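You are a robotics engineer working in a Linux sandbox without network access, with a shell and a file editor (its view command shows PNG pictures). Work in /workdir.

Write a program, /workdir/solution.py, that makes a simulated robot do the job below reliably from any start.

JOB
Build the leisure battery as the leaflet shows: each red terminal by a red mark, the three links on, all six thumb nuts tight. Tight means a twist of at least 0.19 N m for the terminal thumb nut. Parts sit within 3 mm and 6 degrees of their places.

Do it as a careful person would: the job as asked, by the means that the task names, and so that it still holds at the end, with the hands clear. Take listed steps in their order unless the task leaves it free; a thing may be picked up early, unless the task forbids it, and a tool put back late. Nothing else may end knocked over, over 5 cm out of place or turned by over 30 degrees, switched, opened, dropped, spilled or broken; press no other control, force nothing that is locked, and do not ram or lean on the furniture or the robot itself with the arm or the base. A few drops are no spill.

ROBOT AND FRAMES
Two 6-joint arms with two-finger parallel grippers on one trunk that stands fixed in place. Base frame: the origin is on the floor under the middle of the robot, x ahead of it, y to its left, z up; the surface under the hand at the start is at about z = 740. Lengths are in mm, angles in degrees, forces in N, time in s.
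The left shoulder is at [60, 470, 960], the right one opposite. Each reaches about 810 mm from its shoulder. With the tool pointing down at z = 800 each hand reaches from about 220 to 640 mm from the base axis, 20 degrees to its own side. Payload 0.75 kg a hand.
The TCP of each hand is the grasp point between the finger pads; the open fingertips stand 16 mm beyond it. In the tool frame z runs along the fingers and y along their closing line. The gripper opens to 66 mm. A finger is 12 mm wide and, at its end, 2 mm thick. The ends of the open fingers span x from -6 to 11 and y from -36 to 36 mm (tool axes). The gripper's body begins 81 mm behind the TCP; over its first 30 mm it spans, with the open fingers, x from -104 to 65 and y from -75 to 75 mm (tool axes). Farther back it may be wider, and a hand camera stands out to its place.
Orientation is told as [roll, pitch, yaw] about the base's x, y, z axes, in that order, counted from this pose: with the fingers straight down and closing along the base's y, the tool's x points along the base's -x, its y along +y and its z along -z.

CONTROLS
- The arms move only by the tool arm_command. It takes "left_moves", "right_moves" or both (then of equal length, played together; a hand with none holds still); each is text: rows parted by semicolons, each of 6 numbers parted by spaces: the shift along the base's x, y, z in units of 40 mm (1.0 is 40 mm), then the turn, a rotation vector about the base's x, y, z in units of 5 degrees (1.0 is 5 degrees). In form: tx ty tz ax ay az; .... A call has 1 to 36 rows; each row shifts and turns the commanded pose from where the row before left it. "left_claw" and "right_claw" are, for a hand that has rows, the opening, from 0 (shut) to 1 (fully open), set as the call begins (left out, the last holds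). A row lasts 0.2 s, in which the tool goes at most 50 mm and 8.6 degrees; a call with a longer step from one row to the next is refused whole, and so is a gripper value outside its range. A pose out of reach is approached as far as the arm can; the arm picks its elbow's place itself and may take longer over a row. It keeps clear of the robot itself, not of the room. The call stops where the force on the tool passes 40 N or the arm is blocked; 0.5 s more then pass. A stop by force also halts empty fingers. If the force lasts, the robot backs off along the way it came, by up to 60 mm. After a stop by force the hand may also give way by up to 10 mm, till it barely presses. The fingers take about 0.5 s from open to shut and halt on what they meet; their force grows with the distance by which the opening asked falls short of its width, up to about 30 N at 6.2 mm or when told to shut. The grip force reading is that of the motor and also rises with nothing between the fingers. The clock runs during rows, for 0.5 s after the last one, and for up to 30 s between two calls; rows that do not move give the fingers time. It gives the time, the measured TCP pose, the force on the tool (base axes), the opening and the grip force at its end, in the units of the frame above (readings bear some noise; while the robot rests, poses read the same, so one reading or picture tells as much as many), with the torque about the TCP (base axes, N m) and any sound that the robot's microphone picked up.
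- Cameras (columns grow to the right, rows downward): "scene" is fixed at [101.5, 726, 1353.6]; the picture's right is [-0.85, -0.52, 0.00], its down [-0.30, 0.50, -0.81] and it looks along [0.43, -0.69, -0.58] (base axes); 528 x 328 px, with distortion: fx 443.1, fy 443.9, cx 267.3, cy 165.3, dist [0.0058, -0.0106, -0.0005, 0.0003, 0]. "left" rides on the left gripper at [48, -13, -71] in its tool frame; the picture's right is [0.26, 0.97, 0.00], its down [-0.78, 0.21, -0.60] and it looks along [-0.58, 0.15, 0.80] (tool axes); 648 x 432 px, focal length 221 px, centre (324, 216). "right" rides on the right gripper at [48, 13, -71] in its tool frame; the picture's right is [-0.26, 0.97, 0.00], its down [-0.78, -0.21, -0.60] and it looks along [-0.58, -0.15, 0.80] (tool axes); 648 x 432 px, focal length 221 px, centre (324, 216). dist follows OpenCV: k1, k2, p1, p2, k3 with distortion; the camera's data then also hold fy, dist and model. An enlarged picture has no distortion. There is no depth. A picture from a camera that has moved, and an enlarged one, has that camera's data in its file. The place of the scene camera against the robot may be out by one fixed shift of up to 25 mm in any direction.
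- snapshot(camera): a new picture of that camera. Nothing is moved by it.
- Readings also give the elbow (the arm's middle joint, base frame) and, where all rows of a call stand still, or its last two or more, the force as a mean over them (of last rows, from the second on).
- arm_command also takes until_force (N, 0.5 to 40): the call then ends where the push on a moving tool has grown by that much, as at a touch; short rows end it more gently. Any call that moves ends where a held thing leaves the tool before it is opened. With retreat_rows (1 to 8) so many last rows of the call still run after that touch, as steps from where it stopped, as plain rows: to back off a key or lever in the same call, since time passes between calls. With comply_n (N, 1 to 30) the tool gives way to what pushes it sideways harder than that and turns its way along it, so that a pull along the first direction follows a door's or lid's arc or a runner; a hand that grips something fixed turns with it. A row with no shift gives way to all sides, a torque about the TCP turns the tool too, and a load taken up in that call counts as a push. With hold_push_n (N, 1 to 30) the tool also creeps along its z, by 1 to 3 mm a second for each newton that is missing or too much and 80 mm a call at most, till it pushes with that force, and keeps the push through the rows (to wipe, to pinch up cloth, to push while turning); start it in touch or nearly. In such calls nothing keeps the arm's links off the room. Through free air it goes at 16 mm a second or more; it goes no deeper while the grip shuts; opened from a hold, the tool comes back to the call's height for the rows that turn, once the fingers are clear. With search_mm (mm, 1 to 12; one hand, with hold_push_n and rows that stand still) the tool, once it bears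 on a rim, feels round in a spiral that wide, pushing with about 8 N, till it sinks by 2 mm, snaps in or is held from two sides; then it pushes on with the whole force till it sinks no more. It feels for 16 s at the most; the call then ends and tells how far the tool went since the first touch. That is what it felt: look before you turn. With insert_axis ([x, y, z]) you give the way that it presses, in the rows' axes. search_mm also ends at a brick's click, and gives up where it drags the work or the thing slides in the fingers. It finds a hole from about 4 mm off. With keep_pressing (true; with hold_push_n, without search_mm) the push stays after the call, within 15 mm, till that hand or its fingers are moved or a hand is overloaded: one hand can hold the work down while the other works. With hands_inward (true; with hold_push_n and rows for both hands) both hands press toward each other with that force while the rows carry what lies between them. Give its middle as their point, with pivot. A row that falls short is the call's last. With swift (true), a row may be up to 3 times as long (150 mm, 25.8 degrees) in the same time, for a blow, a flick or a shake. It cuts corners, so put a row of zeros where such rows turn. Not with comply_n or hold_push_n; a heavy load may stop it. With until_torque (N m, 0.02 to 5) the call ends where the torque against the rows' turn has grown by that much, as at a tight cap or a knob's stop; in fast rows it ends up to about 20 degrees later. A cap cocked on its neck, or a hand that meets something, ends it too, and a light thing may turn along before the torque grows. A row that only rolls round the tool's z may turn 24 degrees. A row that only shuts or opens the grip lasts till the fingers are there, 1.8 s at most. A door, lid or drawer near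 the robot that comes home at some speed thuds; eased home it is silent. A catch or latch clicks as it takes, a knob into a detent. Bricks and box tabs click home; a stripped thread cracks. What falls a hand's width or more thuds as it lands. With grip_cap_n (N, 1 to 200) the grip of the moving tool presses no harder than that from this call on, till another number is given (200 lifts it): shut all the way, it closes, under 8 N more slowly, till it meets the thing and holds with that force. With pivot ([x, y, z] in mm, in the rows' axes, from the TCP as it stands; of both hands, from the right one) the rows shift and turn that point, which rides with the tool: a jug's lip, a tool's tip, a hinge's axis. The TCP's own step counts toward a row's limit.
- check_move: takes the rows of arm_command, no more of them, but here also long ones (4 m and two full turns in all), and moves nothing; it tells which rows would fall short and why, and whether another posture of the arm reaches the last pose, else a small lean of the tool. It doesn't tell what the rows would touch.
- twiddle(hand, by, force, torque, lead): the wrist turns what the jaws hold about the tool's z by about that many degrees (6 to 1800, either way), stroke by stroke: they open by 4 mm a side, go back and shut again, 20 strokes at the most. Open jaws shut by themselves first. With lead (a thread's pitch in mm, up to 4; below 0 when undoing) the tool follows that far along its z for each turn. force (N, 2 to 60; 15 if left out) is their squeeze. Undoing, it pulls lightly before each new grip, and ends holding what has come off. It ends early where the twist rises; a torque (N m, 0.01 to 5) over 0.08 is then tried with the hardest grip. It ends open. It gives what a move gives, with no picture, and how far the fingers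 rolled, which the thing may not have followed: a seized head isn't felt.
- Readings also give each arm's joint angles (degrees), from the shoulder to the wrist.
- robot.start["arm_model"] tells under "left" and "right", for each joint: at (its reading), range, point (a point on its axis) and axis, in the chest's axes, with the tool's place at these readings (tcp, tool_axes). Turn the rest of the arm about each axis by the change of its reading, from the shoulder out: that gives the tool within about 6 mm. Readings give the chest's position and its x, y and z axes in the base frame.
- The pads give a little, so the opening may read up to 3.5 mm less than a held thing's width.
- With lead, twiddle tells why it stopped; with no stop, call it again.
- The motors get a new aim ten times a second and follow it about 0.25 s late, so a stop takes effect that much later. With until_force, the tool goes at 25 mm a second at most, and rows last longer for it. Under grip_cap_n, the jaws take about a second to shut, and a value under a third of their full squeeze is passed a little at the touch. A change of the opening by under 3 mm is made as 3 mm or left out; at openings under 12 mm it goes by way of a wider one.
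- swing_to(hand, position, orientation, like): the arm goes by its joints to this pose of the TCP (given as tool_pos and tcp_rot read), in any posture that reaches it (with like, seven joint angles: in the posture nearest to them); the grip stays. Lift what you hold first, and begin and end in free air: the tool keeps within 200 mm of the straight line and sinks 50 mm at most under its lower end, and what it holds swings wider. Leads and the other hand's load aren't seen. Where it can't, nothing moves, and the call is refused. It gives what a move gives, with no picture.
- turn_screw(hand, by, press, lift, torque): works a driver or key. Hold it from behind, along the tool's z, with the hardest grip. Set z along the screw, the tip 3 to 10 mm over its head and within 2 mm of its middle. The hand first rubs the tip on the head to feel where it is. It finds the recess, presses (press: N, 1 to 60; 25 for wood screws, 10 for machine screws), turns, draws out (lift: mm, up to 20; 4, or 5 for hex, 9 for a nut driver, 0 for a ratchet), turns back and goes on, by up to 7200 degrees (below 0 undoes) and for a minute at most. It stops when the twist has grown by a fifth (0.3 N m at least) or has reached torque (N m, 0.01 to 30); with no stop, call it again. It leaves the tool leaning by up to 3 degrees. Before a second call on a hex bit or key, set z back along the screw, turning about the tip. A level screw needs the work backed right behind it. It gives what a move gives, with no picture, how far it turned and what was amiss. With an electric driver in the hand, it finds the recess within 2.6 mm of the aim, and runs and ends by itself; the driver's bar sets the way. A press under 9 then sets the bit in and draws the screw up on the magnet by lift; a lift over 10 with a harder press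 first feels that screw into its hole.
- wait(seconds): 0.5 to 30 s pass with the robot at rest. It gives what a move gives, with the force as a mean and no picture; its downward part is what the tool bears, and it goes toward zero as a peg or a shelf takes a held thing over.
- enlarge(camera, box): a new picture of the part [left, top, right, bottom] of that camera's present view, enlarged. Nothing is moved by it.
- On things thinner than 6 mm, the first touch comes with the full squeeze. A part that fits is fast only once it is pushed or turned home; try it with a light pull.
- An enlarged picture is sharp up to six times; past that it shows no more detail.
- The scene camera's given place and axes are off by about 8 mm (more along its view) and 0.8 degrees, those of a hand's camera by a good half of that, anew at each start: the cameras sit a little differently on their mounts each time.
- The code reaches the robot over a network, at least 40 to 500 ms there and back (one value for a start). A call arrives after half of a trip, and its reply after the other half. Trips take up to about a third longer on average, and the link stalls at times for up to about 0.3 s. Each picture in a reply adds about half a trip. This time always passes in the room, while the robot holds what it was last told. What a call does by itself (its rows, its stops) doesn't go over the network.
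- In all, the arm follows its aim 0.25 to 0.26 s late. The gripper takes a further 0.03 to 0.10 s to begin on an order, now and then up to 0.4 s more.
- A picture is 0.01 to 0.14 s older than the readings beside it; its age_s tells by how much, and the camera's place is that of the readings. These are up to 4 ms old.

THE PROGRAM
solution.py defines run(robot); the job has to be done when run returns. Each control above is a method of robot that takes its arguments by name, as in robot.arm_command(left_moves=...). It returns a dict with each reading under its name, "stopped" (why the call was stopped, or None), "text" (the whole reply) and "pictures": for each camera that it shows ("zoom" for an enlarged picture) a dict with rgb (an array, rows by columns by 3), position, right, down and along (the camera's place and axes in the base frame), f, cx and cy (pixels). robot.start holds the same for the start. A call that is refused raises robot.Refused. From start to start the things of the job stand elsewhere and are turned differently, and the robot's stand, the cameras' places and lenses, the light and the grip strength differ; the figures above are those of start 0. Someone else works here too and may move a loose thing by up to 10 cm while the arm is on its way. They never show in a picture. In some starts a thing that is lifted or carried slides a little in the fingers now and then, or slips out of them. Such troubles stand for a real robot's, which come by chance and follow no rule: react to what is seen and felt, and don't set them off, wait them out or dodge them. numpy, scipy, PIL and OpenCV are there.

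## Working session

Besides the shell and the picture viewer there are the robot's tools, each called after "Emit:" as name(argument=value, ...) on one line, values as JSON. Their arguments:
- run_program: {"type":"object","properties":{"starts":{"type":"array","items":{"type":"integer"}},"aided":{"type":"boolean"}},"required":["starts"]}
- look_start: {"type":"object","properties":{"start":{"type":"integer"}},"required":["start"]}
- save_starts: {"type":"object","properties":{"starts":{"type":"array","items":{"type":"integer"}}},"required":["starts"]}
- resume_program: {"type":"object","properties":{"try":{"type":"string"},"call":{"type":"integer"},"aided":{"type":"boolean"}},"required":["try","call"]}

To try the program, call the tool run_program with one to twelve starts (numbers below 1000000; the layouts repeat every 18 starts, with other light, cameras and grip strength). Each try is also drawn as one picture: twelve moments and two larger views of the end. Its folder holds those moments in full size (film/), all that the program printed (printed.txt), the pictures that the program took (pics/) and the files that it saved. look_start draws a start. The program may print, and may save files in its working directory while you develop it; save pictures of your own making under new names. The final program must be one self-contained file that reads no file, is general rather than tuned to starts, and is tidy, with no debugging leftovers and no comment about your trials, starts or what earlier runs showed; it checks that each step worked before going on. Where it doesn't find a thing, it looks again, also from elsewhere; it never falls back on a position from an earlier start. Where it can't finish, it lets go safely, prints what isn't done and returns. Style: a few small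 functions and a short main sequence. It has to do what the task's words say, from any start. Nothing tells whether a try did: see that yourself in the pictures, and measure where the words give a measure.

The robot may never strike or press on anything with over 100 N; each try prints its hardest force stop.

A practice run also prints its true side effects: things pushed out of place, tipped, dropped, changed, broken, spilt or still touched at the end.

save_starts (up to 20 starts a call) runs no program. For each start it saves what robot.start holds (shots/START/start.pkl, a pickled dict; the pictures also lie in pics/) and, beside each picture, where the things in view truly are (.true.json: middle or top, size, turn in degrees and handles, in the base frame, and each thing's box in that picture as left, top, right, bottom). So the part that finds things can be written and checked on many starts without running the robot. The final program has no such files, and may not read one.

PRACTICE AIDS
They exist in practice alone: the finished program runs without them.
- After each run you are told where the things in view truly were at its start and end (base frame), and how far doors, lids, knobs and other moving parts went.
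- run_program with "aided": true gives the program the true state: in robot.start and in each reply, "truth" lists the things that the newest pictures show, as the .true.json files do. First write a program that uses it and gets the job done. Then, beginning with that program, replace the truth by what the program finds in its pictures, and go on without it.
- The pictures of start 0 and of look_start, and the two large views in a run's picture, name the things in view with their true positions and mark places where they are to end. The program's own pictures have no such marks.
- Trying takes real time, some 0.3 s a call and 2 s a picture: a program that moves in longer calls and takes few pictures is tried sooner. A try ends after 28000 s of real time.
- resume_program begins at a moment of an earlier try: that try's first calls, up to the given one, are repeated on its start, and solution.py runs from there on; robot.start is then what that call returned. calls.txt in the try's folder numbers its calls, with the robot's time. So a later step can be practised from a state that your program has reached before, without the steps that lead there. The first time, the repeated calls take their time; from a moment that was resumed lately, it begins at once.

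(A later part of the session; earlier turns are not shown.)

View /workdir/tmp/scenes0.png

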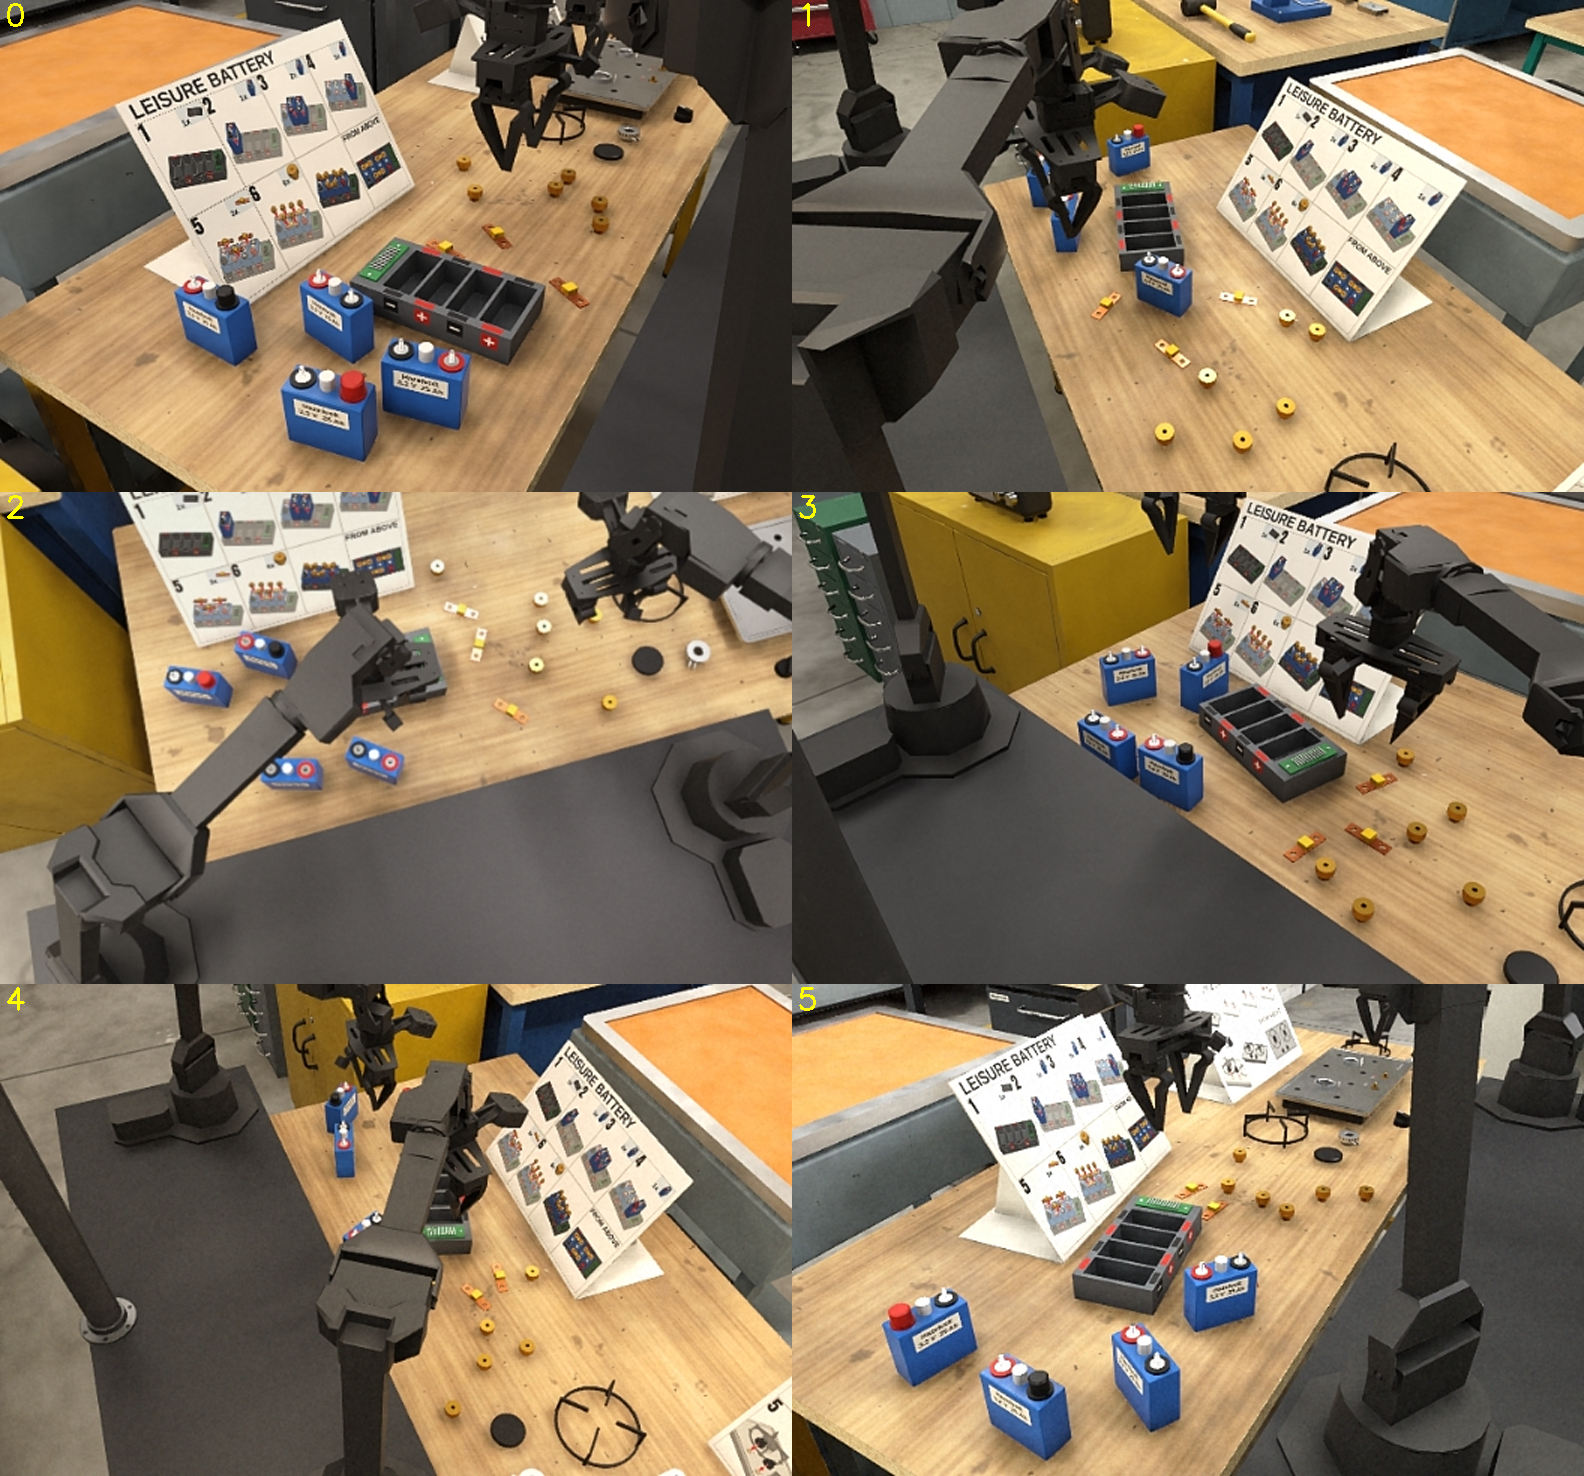

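View /workdir/tmp/scenes1.png

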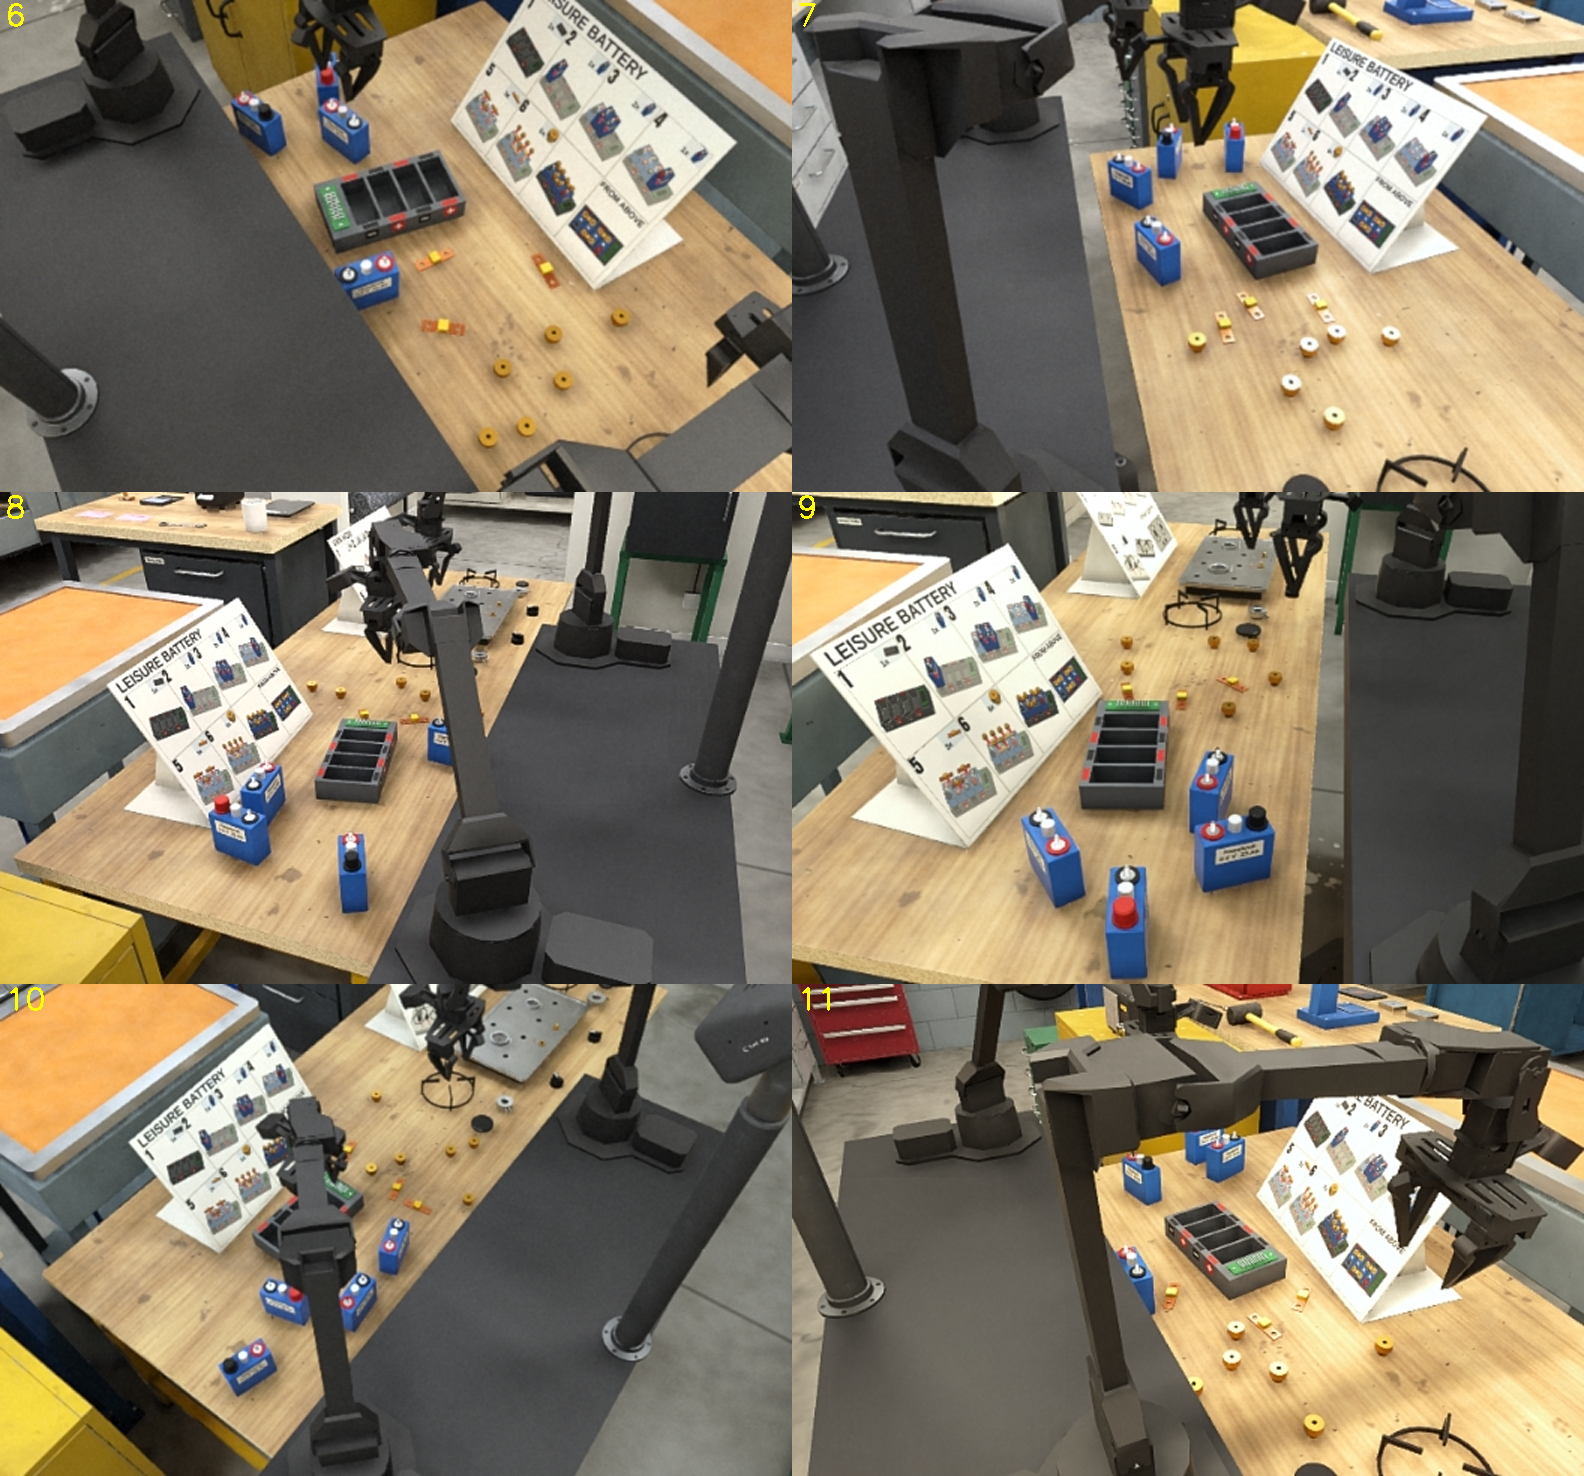

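View /workdir/tmp/scenes2.png

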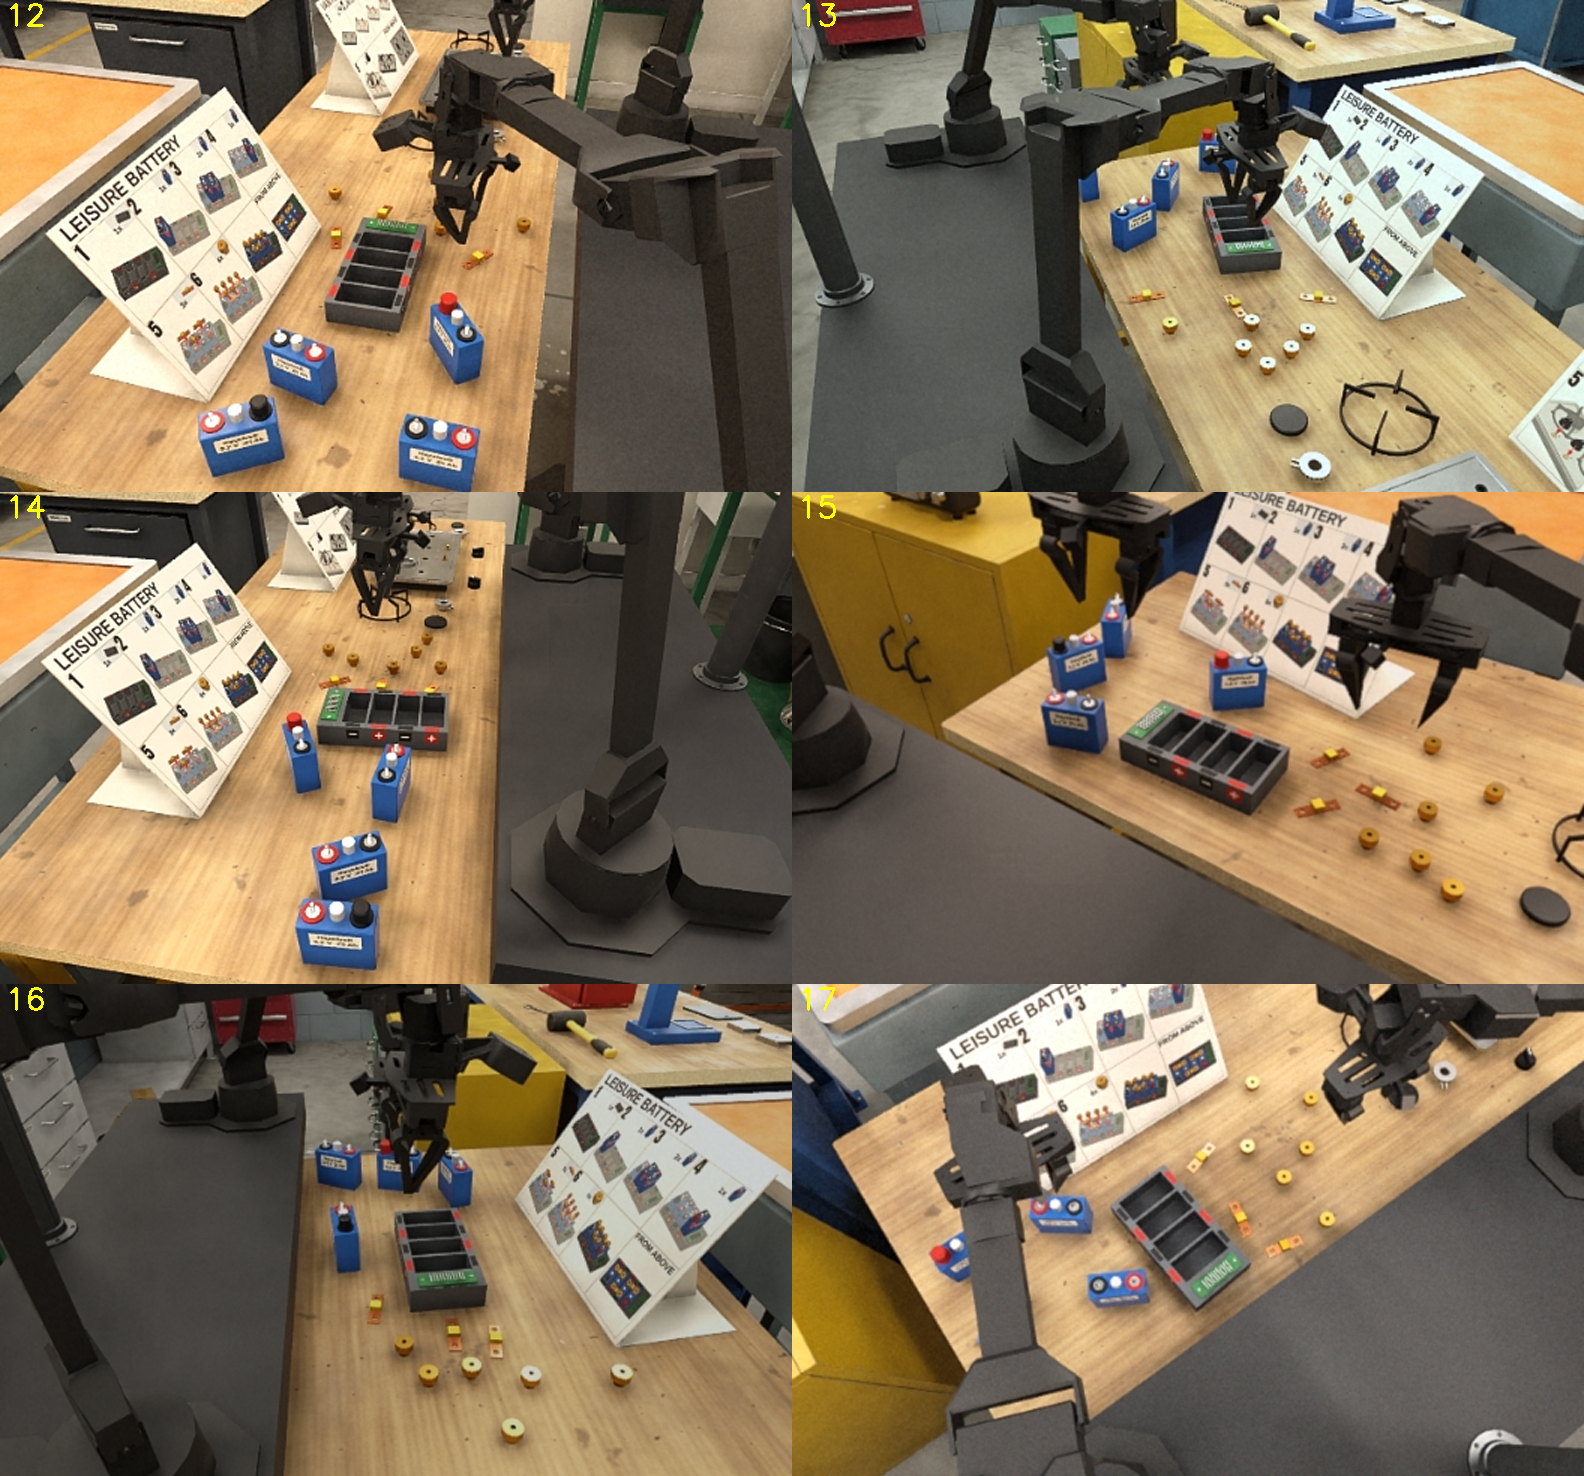

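```bash
cd /workdir; cat > solution.py <<'EOF'
import numpy as np, cv2
def run(robot):
    print(robot.start.get("truth"))
    print([m for m in dir(robot) if not m.startswith('__')])
    for i,b in enumerate([[70,10,290,200],[85,50,185,130],[150,20,260,100],[120,110,220,200],[190,70,280,150],[225,150,375,250],[180,220,320,315],[110,175,255,250],[280,100,415,215]]):
        r=robot.enlarge(camera="scene",box=b)
        p=r["pictures"]["zoom"]
        print(b,p["rgb"].shape,{k:v for k,v in p.items() if k!='rgb'}, r.get("t"))
    r=robot.enlarge(camera="left",box=[200,40,460,240])
    p=r["pictures"]["zoom"]
    print(p["rgb"].shape,{k:v for k,v in p.items() if k!='rgb'})
    print(r["text"])
    r=robot.enlarge(camera="right",box=[220,0,460,250])
    r=robot.snapshot(camera="right")
    print(r.keys(), r["text"])
EOF
```

```text
(no output)
```

Emit:
run_program(starts=[0], aided=true)

```text
start 0: the program ran to its end; ended at 1 s after 12 calls; force stops 0; side effects: none; picture: runs/002_start0/film.png
truly, at the start (base frame, mm): cell case middle [424.0, 105.0, 764.0], turned 2.0 degrees; minus end cell middle [633.0, 313.0, 791.0], turned -92.0 degrees; link cell middle [510.0, 229.0, 789.0], turned -100.0 degrees; link cell middle [361.0, 268.0, 789.0], turned 104.0 degrees; plus end cell middle [425.0, 356.0, 791.0], turned 103.0 degrees; copper cell link middle [296.0, -15.0, 746.0], turned 151.0 degrees; copper cell link middle [490.0, -12.0, 746.0], turned 165.0 degrees; copper cell link middle [441.0, -88.0, 746.0], turned -35.0 degrees; terminal thumb nut middle [332.0, -243.0, 751.0], turned 55.0 degrees; terminal thumb nut middle [311.0, -185.0, 751.0], turned -89.0 degrees; terminal thumb nut middle [408.0, -305.0, 751.0], turned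 -25.0 degrees; terminal thumb nut middle [522.0, -170.0, 751.0], turned -161.0 degrees; terminal thumb nut middle [586.0, -253.0, 751.0], turned 169.0 degrees; terminal thumb nut middle [411.0, -253.0, 751.0], turned 124.0 degrees; large burner lid middle [380.0, -440.0, 747.0], turned -90.0 degrees; pan support middle [515.0, -490.0, 764.0], turned -95.0 degrees
truly, at the end (base frame, mm): cell case middle [424.0, 105.0, 764.0], turned 2.0 degrees; minus end cell middle [633.0, 313.0, 791.0], turned -92.0 degrees; link cell middle [510.0, 229.0, 789.0], turned -100.0 degrees; link cell middle [361.0, 268.0, 789.0], turned 104.0 degrees; plus end cell middle [425.0, 356.0, 791.0], turned 103.0 degrees; copper cell link middle [296.0, -15.0, 746.0], turned 151.0 degrees; copper cell link middle [490.0, -12.0, 746.0], turned 165.0 degrees; copper cell link middle [441.0, -88.0, 746.0], turned -35.0 degrees; terminal thumb nut middle [332.0, -243.0, 751.0], turned 55.0 degrees; terminal thumb nut middle [311.0, -185.0, 751.0], turned -89.0 degrees; terminal thumb nut middle [408.0, -305.0, 751.0], turned -25.0 degrees; terminal thumb nut middle [522.0, -170.0, 751.0], turned -161.0 degrees; terminal thumb nut middle [586.0, -253.0, 751.0], turned 169.0 degrees; terminal thumb nut middle [411.0, -253.0, 751.0], turned 124.0 degrees; large burner lid middle [380.0, -440.0, 747.0], turned -90.0 degrees; pan support middle [515.0, -490.0, 764.0], turned -95.0 degrees
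[ 101.5,  726. , 1353.6]), 'right': array([-0.852 , -0.5236,  0.    ]), 'down': array([-0.3045,  0.4956, -0.8134]), 'along': array([ 0.4259, -0.693 , -0.5816]), 'f': 1822.6, 'cx': 807.8, 'cy': 473.0, 'age_s': 0.036} None
[150, 20, 260, 100] (328, 528, 3) {'position': array([ 101.5,  726. , 1353.6]), 'right': array([-0.852 , -0.5236,  0.    ]), 'down': array([-0.3045,  0.4956, -0.8134]), 'along': array([ 0.4259, -0.693 , -0.5816]), 'f': 1824.5, 'cx': 520.3, 'cy': 596.4, 'age_s': 0.016} None
[120, 110, 220, 200] (328, 528, 3) {'position': array([ 101.5,  726. , 1353.6]), 'right': array([-0.852 , -0.5236,  0.    ]), 'down': array([-0.3045,  0.4956, -0.8134]), 'along': array([ 0.4259, -0.693 , -0.5816]), 'f': 1620.7, 'cx': 619.7, 'cy': 201.7, 'age_s': 0.029} None
[190, 70, 280, 150] (328, 528, 3) {'position': array([ 101.5,  726. , 1353.6]), 'right': array([-0.852 , -0.5236,  0.    ]), 'down': array([-0.3045,  0.4956, -0.8134]), 'along': array([ 0.4259, -0.693 , -0.5816]), 'f': 1824.5, 'cx': 396.9, 'cy': 391.2, 'age_s': 0.042} None
[225, 150, 375, 250] (328, 528, 3) {'position': array([ 101.5,  726. , 1353.6]), 'right': array([-0.852 , -0.5236,  0.    ]), 'down': array([-0.3045,  0.4956, -0.8134]), 'along': array([ 0.4259, -0.693 , -0.5816]), 'f': 1457.8, 'cx': 156.5, 'cy': 50.2, 'age_s': 0.022} None
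[180, 220, 320, 315] (328, 528, 3) {'position': array([ 101.5,  726. , 1353.6]), 'right': array([-0.852 , -0.5236,  0.    ]), 'down': array([-0.3045,  0.4956, -0.8134]), 'along': array([ 0.4259, -0.693 , -0.5816]), 'f': 1534.9, 'cx': 323.9, 'cy': -189.2, 'age_s': 0.026} None
[110, 175, 255, 250] (328, 528, 3) {'position': array([ 101.5,  726. , 1353.6]), 'right': array([-0.852 , -0.5236,  0.    ]), 'down': array([-0.3045,  0.4956, -0.8134]), 'along': array([ 0.4259, -0.693 , -0.5816]), 'f': 1614.0, 'cx': 572.8, 'cy': -7.5, 'age_s': 0.039} None
[280, 100, 415, 215] (328, 528, 3) {'position': array([ 101.5,  726. , 1353.6]), 'right': array([-0.852 , -0.5236,  0.    ]), 'down': array([-0.3045,  0.4956, -0.8134]), 'along': array([ 0.4259, -0.693 , -0.5816]), 'f': 1268.6, 'cx': 34.5, 'cy': 186.3, 'age_s': 0.019} None
(432, 648, 3) {'position': array([ 276.1,  130.8, 1104.2]), 'right': array([-0.2529,  0.9674,  0.0147]), 'down': array([0.7811, 0.1951, 0.5932]), 'along': array([ 0.571 ,  0.1615, -0.805 ]), 'f': 477.0, 'cx': 311.0, 'cy': 380.2, 'age_s': 0.034}
2.16 times; it has an f, cx and cy of its own
dict_keys(['stopped', 'text', 'taken', 'truth', 'pictures']) taken
```

```bash
cd /workdir; ls -R runs/002_start0 | head -60; head -c 3500 runs/002_start0/printed.txt | tail -c 1200; cat runs/002_start0/calls.txt; python3 -c "
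import cv2,glob,numpy as np
fs=sorted(glob.glob('runs/002_start0/pics/*zoom*.png'))
print(fs)
ims=[cv2.resize(cv2.imread(f),(792,492),interpolation=cv2.INTER_CUBIC) for f in fs]
cv2.imwrite('tmp/a.png',np.vstack([np.hstack(ims[k:k+2]) for k in (1,3)]))
cv2.imwrite('tmp/b.png',np.vstack([np.hstack(ims[k:k+2]) for k in (5,7,9)]))
"
```

```text
runs/002_start0:
calls.txt
film
film.png
pics
printed.txt
solution.py

runs/002_start0/film:
00_0s.png
01_0s.png
02_0s.png
03_0s.png
04_0s.png
05_0s.png
06_1s.png
07_1s.png
08_1s.png
09_1s.png
10_1s.png
11_1s.png

runs/002_start0/pics:
000_left.json
000_left.png
000_right.json
000_right.png
000_scene.json
000_scene.png
001_zoom.json
001_zoom.png
002_zoom.json
002_zoom.png
003_zoom.json
003_zoom.png
004_zoom.json
004_zoom.png
005_zoom.json
005_zoom.png
006_zoom.json
006_zoom.png
007_zoom.json
007_zoom.png
008_zoom.json
008_zoom.png
009_zoom.json
009_zoom.png
010_zoom.json
010_zoom.png
011_zoom.json
011_zoom.png
012_right.json
012_right.png
'foot_top_z': [740.0, 789.0]}]
['Refused', '_answer', '_n', 'start']
[70, 10, 290, 200] (328, 528, 3) {'position': array([ 101.5,  726. , 1353.6]), 'right': array([-0.852 , -0.5236,  0.    ]), 'down': array([-0.3045,  0.4956, -0.8134]), 'along': array([ 0.4259, -0.693 , -0.5816]), 'f': 767.8, 'cx': 415.1, 'cy': 268.2, 'age_s': 0.03} None
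[85, 50, 185, 130] (328, 528, 3) {'position': array([ 101.5,  726. , 1353.6]), 'right': array([-0.852 , -0.5236,  0.    ]), 'down': array([-0.3045,  0.4956, -0.8134]), 'along': array([ 0.4259, -0.693 , -0.5816]), 'f': 1822.6, 'cx': 807.8, 'cy': 473.0, 'age_s': 0.036} None
[150, 20, 260, 100] (328, 528, 3) {'position': array([ 101.5,  726. , 1353.6]), 'right': array([-0.852 , -0.5236,  0.    ]), 'down': array([-0.3045,  0.4956, -0.8134]), 'along': array([ 0.4259, -0.693 , -0.5816]), 'f': 1824.5, 'cx': 520.3, 'cy': 596.4, 'age_s': 0.016} None
[120, 110, 220, 200] (328, 528, 3) {'position': array([ 101.5,  726. , 1353.6]), 'right': array([-0.852 , -0.5236,  0.    ]), 'down': array([-0.3045,  0.4956, -0.8134]), 'along': array([ 0.4259, -0.693 , -0.5816]), 'f': 1620.7, 'cx': 619.7, 'cy': 201.7, 'age_s': 0.029} None
[190, 70, 280, 150] (328, 528, 3) {'po1 0.1 s enlarge
2 0.3 s enlarge
3 0.4 s enlarge
4 0.5 s enlarge
5 0.5 s enlarge
6 0.6 s enlarge
7 0.7 s enlarge
8 0.8 s enlarge
9 0.8 s enlarge
10 0.9 s enlarge
11 1.0 s enlarge
12 1.1 s snapshot
['runs/002_start0/pics/001_zoom.png', 'runs/002_start0/pics/002_zoom.png', 'runs/002_start0/pics/003_zoom.png', 'runs/002_start0/pics/004_zoom.png', 'runs/002_start0/pics/005_zoom.png', 'runs/002_start0/pics/006_zoom.png', 'runs/002_start0/pics/007_zoom.png', 'runs/002_start0/pics/008_zoom.png', 'runs/002_start0/pics/009_zoom.png', 'runs/002_start0/pics/010_zoom.png', 'runs/002_start0/pics/011_zoom.png']
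```

View /workdir/tmp/a.png

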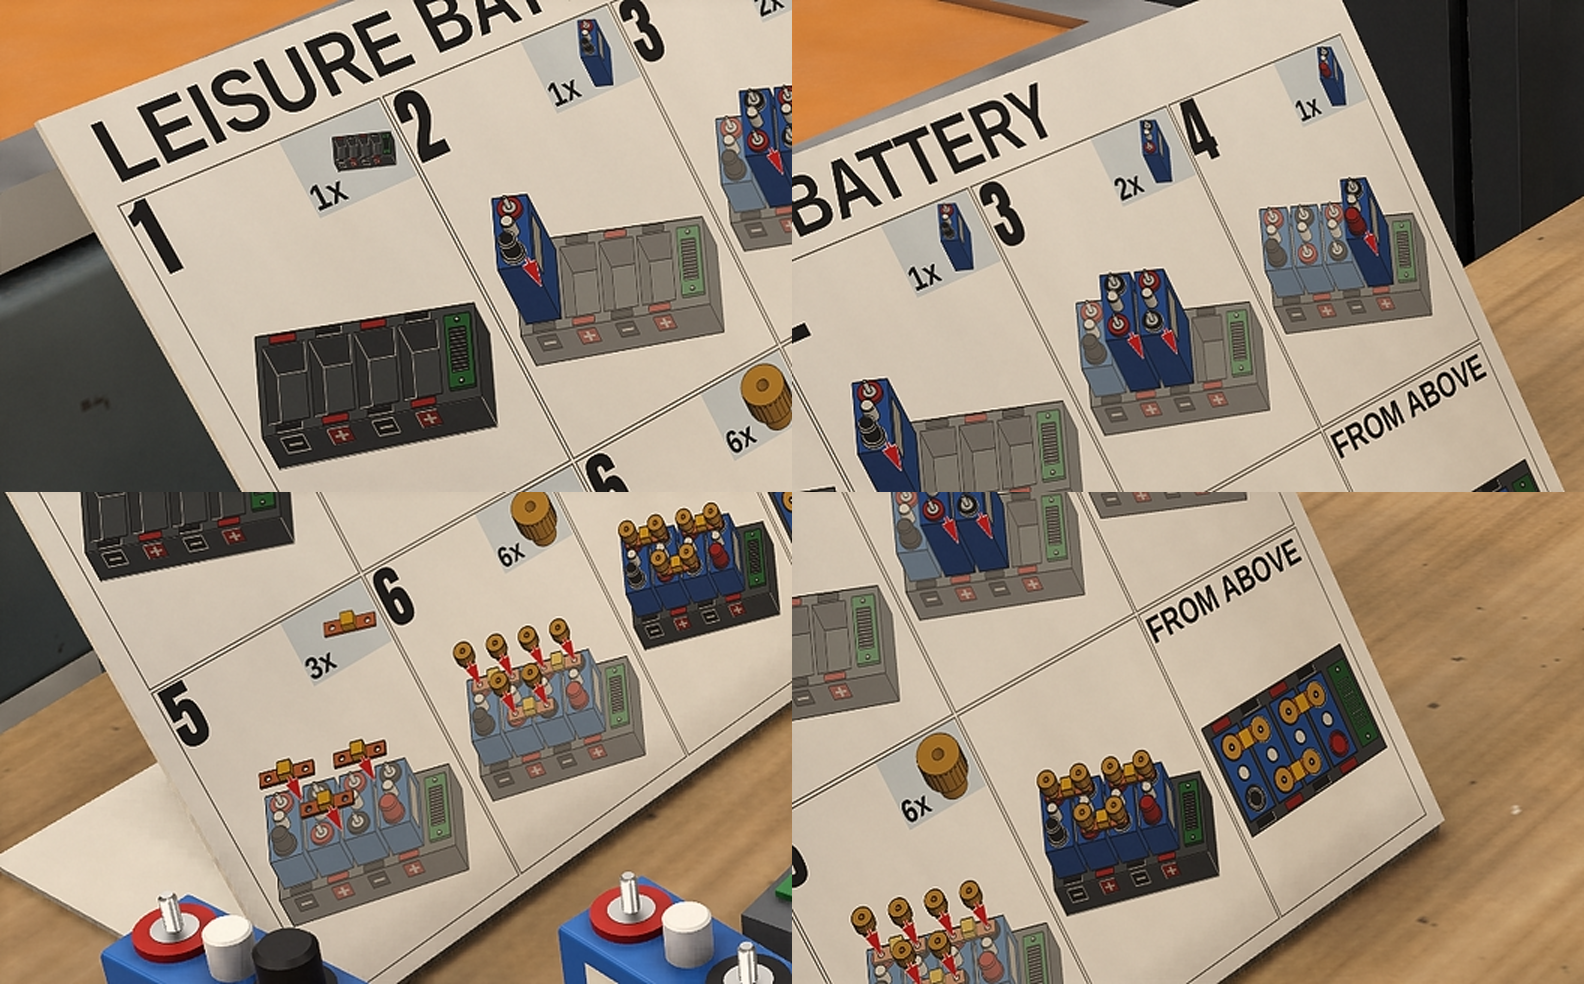

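View /workdir/tmp/b.png

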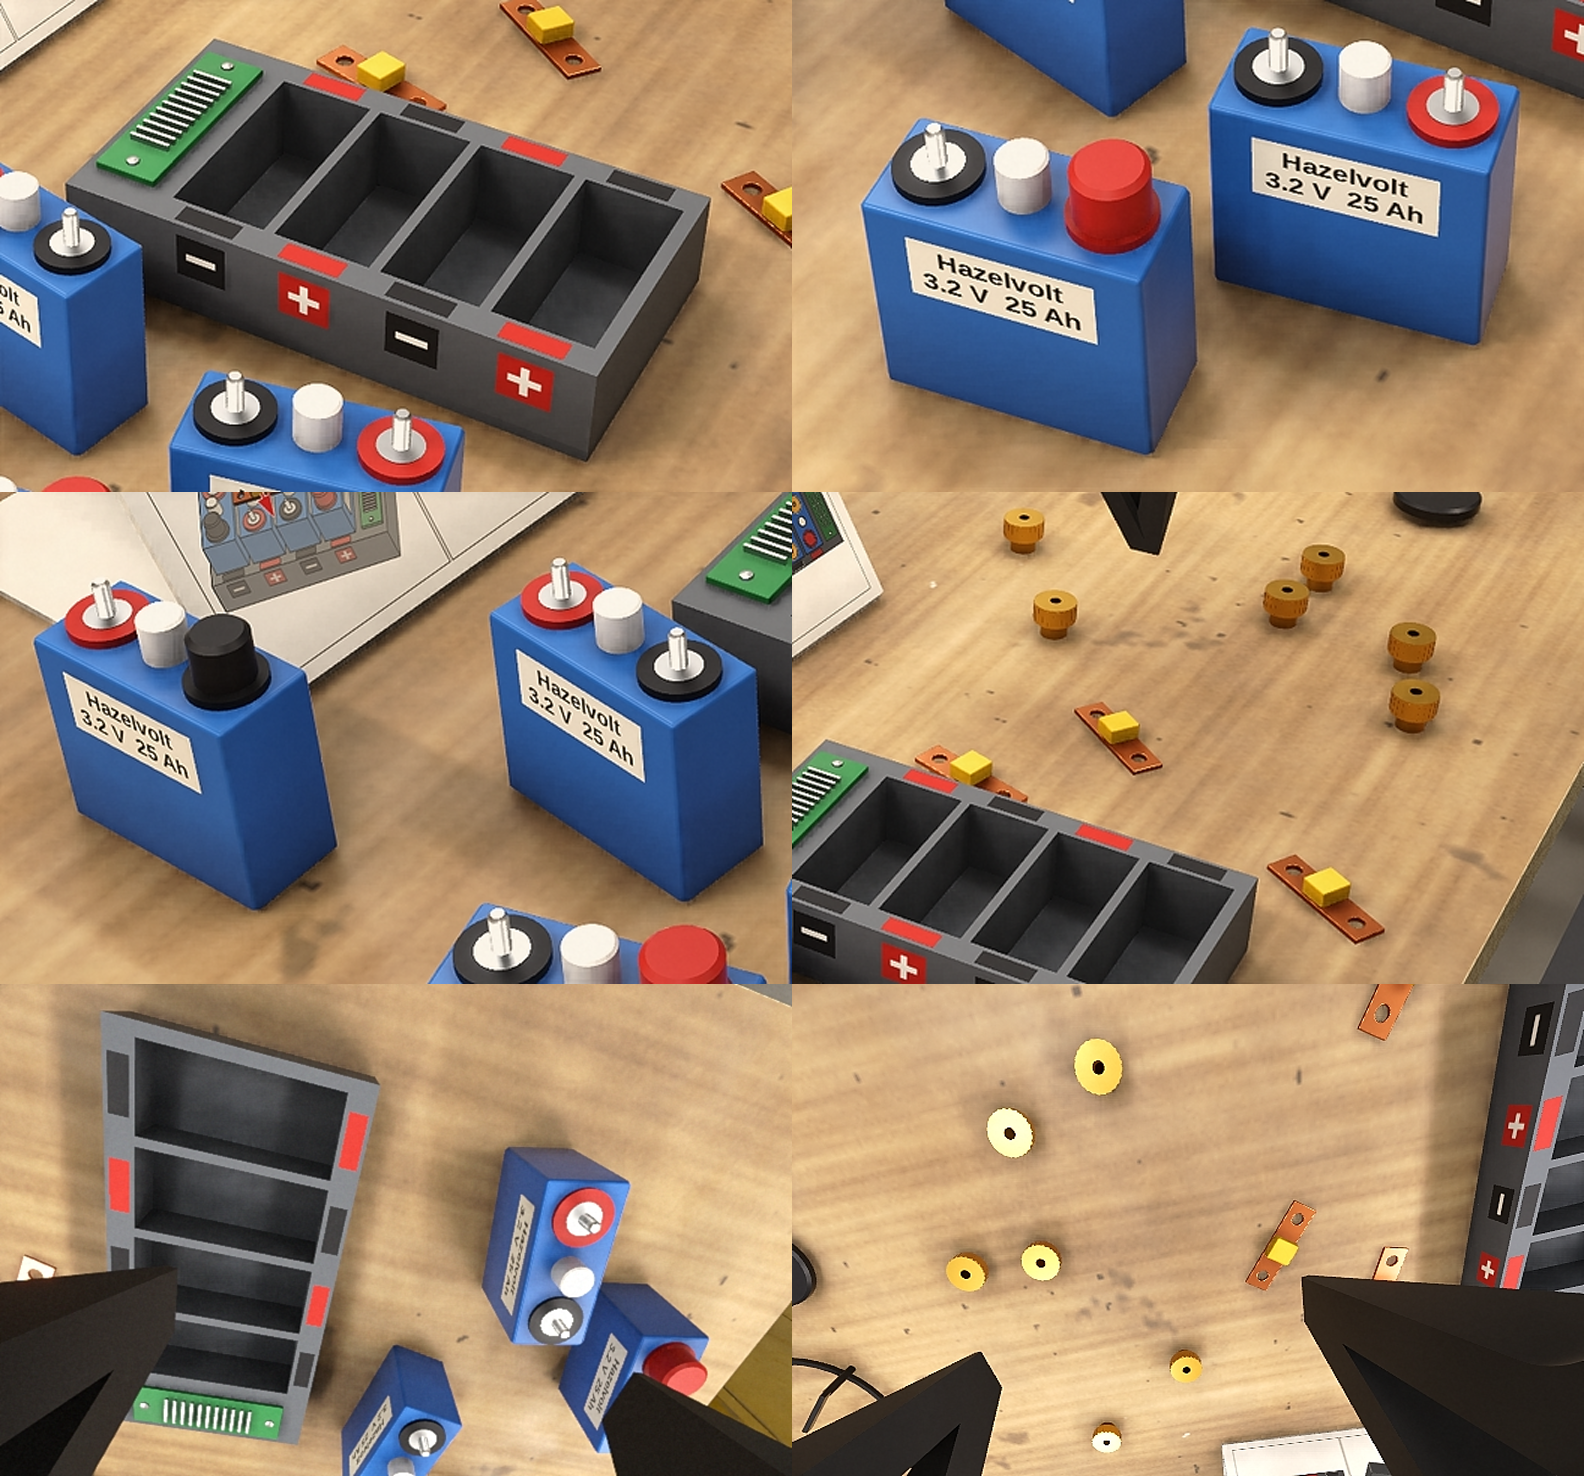

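```bash
cd /workdir; cat > solution.py <<'EOF'
import numpy as np, cv2, time, os, pickle
from scipy.spatial.transform import Rotation as Rot
def rows(d, rv=(0,0,0), n=None, still=0):
    d=np.array(d,float); rv=np.array(rv,float)
    n=n or int(max(1,np.ceil(np.linalg.norm(d)/30),np.ceil(np.linalg.norm(rv)/8)))
    r=" ".join("%.5f"%v for v in list(d/n/40)+list(rv/n/5))
    return ";".join([r]*n+["0 0 0 0 0 0"]*still)
def run(robot):
    print(os.getcwd(), os.listdir('.'), os.path.exists('/workdir/shots'))
    cmd=np.array(robot.start["left_tool_pos"])
    def mv(d,rv=(0,0,0),**k):
        nonlocal cmd
        t=time.time()
        r=robot.arm_command(left_moves=rows(d,rv,still=k.pop('still',0)),**k)
        cmd=cmd+d
        print("d",d,rv,"err",np.round(np.array(r["left_tool_pos"])-cmd,1),r["left_tcp_rot"],r["left_contact_force"],r["t"],list(r["pictures"]),"%.2f"%(time.time()-t))
        return r
    r=mv([60,-40,-100])
    print(r["text"])
    for i in range(2): mv([0,0,0])
    for ax in range(3):
        for s in [1,1,1,1,1,1,1,1,-1,-1,-1,-1,-1,-1,-1,-1]:
            d=[0,0,0]; d[ax]=s
            mv(d)
    t=time.time(); r=robot.wait(seconds=1); print(time.time()-t, r["text"])
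    t=time.time(); r=robot.check_move(left_moves=rows([0,-500,0])); print(time.time()-t, r)
    t=time.time(); r=robot.enlarge(camera="left",box=[200,40,460,240]); print(time.time()-t)
    t=time.time(); r=robot.snapshot(camera="left"); print(time.time()-t)
EOF
```

```text
(no output)
```

Emit:
run_program(starts=[0], aided=true)

```text
start 0: the program ran to its end; ended at 41 s after 55 calls; force stops 0; side effects: none; picture: runs/003_start0/film.png
truly, at the start (base frame, mm): cell case middle [424.0, 105.0, 764.0], turned 2.0 degrees; minus end cell middle [633.0, 313.0, 791.0], turned -92.0 degrees; link cell middle [510.0, 229.0, 789.0], turned -100.0 degrees; link cell middle [361.0, 268.0, 789.0], turned 104.0 degrees; plus end cell middle [425.0, 356.0, 791.0], turned 103.0 degrees; copper cell link middle [296.0, -15.0, 746.0], turned 151.0 degrees; copper cell link middle [490.0, -12.0, 746.0], turned 165.0 degrees; copper cell link middle [441.0, -88.0, 746.0], turned -35.0 degrees; terminal thumb nut middle [332.0, -243.0, 751.0], turned 55.0 degrees; terminal thumb nut middle [311.0, -185.0, 751.0], turned -89.0 degrees; terminal thumb nut middle [408.0, -305.0, 751.0], turned -25.0 degrees; terminal thumb nut middle [522.0, -170.0, 751.0], turned -161.0 degrees; terminal thumb nut middle [586.0, -253.0, 751.0], turned 169.0 degrees; terminal thumb nut middle [411.0, -253.0, 751.0], turned 124.0 degrees; large burner lid middle [380.0, -440.0, 747.0], turned -90.0 degrees; pan support middle [515.0, -490.0, 764.0], turned -95.0 degrees
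truly, at the end (base frame, mm): cell case middle [424.0, 105.0, 764.0], turned 2.0 degrees; minus end cell middle [633.0, 313.0, 791.0], turned -92.0 degrees; link cell middle [510.0, 229.0, 789.0], turned -100.0 degrees; link cell middle [361.0, 268.0, 789.0], turned 104.0 degrees; plus end cell middle [425.0, 356.0, 791.0], turned 103.0 degrees; copper cell link middle [296.0, -15.0, 746.0], turned 151.0 degrees; copper cell link middle [490.0, -12.0, 746.0], turned 165.0 degrees; copper cell link middle [441.0, -88.0, 746.0], turned -35.0 degrees; terminal thumb nut middle [332.0, -243.0, 751.0], turned 55.0 degrees; terminal thumb nut middle [311.0, -185.0, 751.0], turned -89.0 degrees; terminal thumb nut middle [408.0, -305.0, 751.0], turned -25.0 degrees; terminal thumb nut middle [522.0, -170.0, 751.0], turned -161.0 degrees; terminal thumb nut middle [586.0, -253.0, 751.0], turned 169.0 degrees; terminal thumb nut middle [411.0, -253.0, 751.0], turned 124.0 degrees; battery leaflet middle [737.0, 53.0, 873.0], turned -94.0 degrees; large burner lid middle [380.0, -440.0, 747.0], turned -90.0 degrees
 is stretched; short by 29.0 mm and 0.0 degrees; no clear posture reaches the last pose from here)', 'truth': [{'name': 'cell case', 'centre': [424.0, 105.0, 764.0], 'size': [228.0, 118.0, 49.0], 'yaw': 2.0, 'tilt': 0, 'foot_top_z': [740.0, 789.0]}, {'name': 'minus end cell', 'centre': [633.0, 313.0, 791.0], 'size': [40.0, 90.0, 102.0], 'yaw': -92.0, 'tilt': 0, 'foot_top_z': [740.0, 842.0]}, {'name': 'link cell', 'centre': [510.0, 229.0, 789.0], 'size': [40.0, 90.0, 98.0], 'yaw': -100.0, 'tilt': 0, 'foot_top_z': [740.0, 838.0]}, {'name': 'link cell', 'centre': [361.0, 268.0, 789.0], 'size': [40.0, 90.0, 98.0], 'yaw': 104.0, 'tilt': 0, 'foot_top_z': [740.0, 838.0]},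 {'name': 'plus end cell', 'centre': [425.0, 356.0, 791.0], 'size': [40.0, 90.0, 102.0], 'yaw': 103.0, 'tilt': 0, 'foot_top_z': [740.0, 842.0]}, {'name': 'copper cell link', 'centre': [296.0, -15.0, 746.0], 'size': [66.0, 18.0, 13.0], 'yaw': 151.0, 'tilt': 0, 'foot_top_z': [740.0, 753.0]}, {'name': 'copper cell link', 'centre': [490.0, -12.0, 746.0], 'size': [66.0, 18.0, 13.0], 'yaw': 165.0, 'tilt': 0, 'foot_top_z': [740.0, 753.0]}, {'name': 'copper cell link', 'centre': [441.0, -88.0, 746.0], 'size': [66.0, 18.0, 13.0], 'yaw': -35.0, 'tilt': 0, 'foot_top_z': [740.0, 753.0]}, {'name': 'terminal thumb nut', 'centre': [332.0, -243.0, 751.0], 'size': [25.0, 25.0, 22.0], 'yaw': 55.0, 'tilt': 0, 'foot_top_z': [740.0, 762.0]}, {'name': 'terminal thumb nut', 'centre': [311.0, -185.0, 751.0], 'size': [25.0, 25.0, 22.0], 'yaw': -89.0, 'tilt': 0, 'foot_top_z': [740.0, 762.0]}, {'name': 'terminal thumb nut', 'centre': [408.0, -305.0, 751.0], 'size': [25.0, 25.0, 22.0], 'yaw': -25.0, 'tilt': 0, 'foot_top_z': [740.0, 762.0]}, {'name': 'terminal thumb nut', 'centre': [522.0, -170.0, 751.0], 'size': [25.0, 25.0, 22.0], 'yaw': -161.0, 'tilt': 0, 'foot_top_z': [740.0, 762.0]}, {'name': 'terminal thumb nut', 'centre': [586.0, -253.0, 751.0], 'size': [25.0, 25.0, 22.0], 'yaw': 169.0, 'tilt': 0, 'foot_top_z': [740.0, 762.0]}, {'name': 'terminal thumb nut', 'centre': [411.0, -253.0, 751.0], 'size': [25.0, 25.0, 22.0], 'yaw': 124.0, 'tilt': 0, 'foot_top_z': [740.0, 762.0]}, {'name': 'battery leaflet', 'centre': [737.0, 53.0, 873.0], 'size': [420.0, 193.0, 265.0], 'yaw': -94.0, 'tilt': 0, 'foot_top_z': [740.0, 1005.0]}, {'name': 'large burner lid', 'centre': [380.0, -440.0, 747.0], 'size': [56.0, 56.0, 14.0], 'yaw': -90.0, 'tilt': 0, 'foot_top_z': [740.0, 754.0]}], 'pictures': {}}
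0.5434277057647705
0.5027031898498535
```

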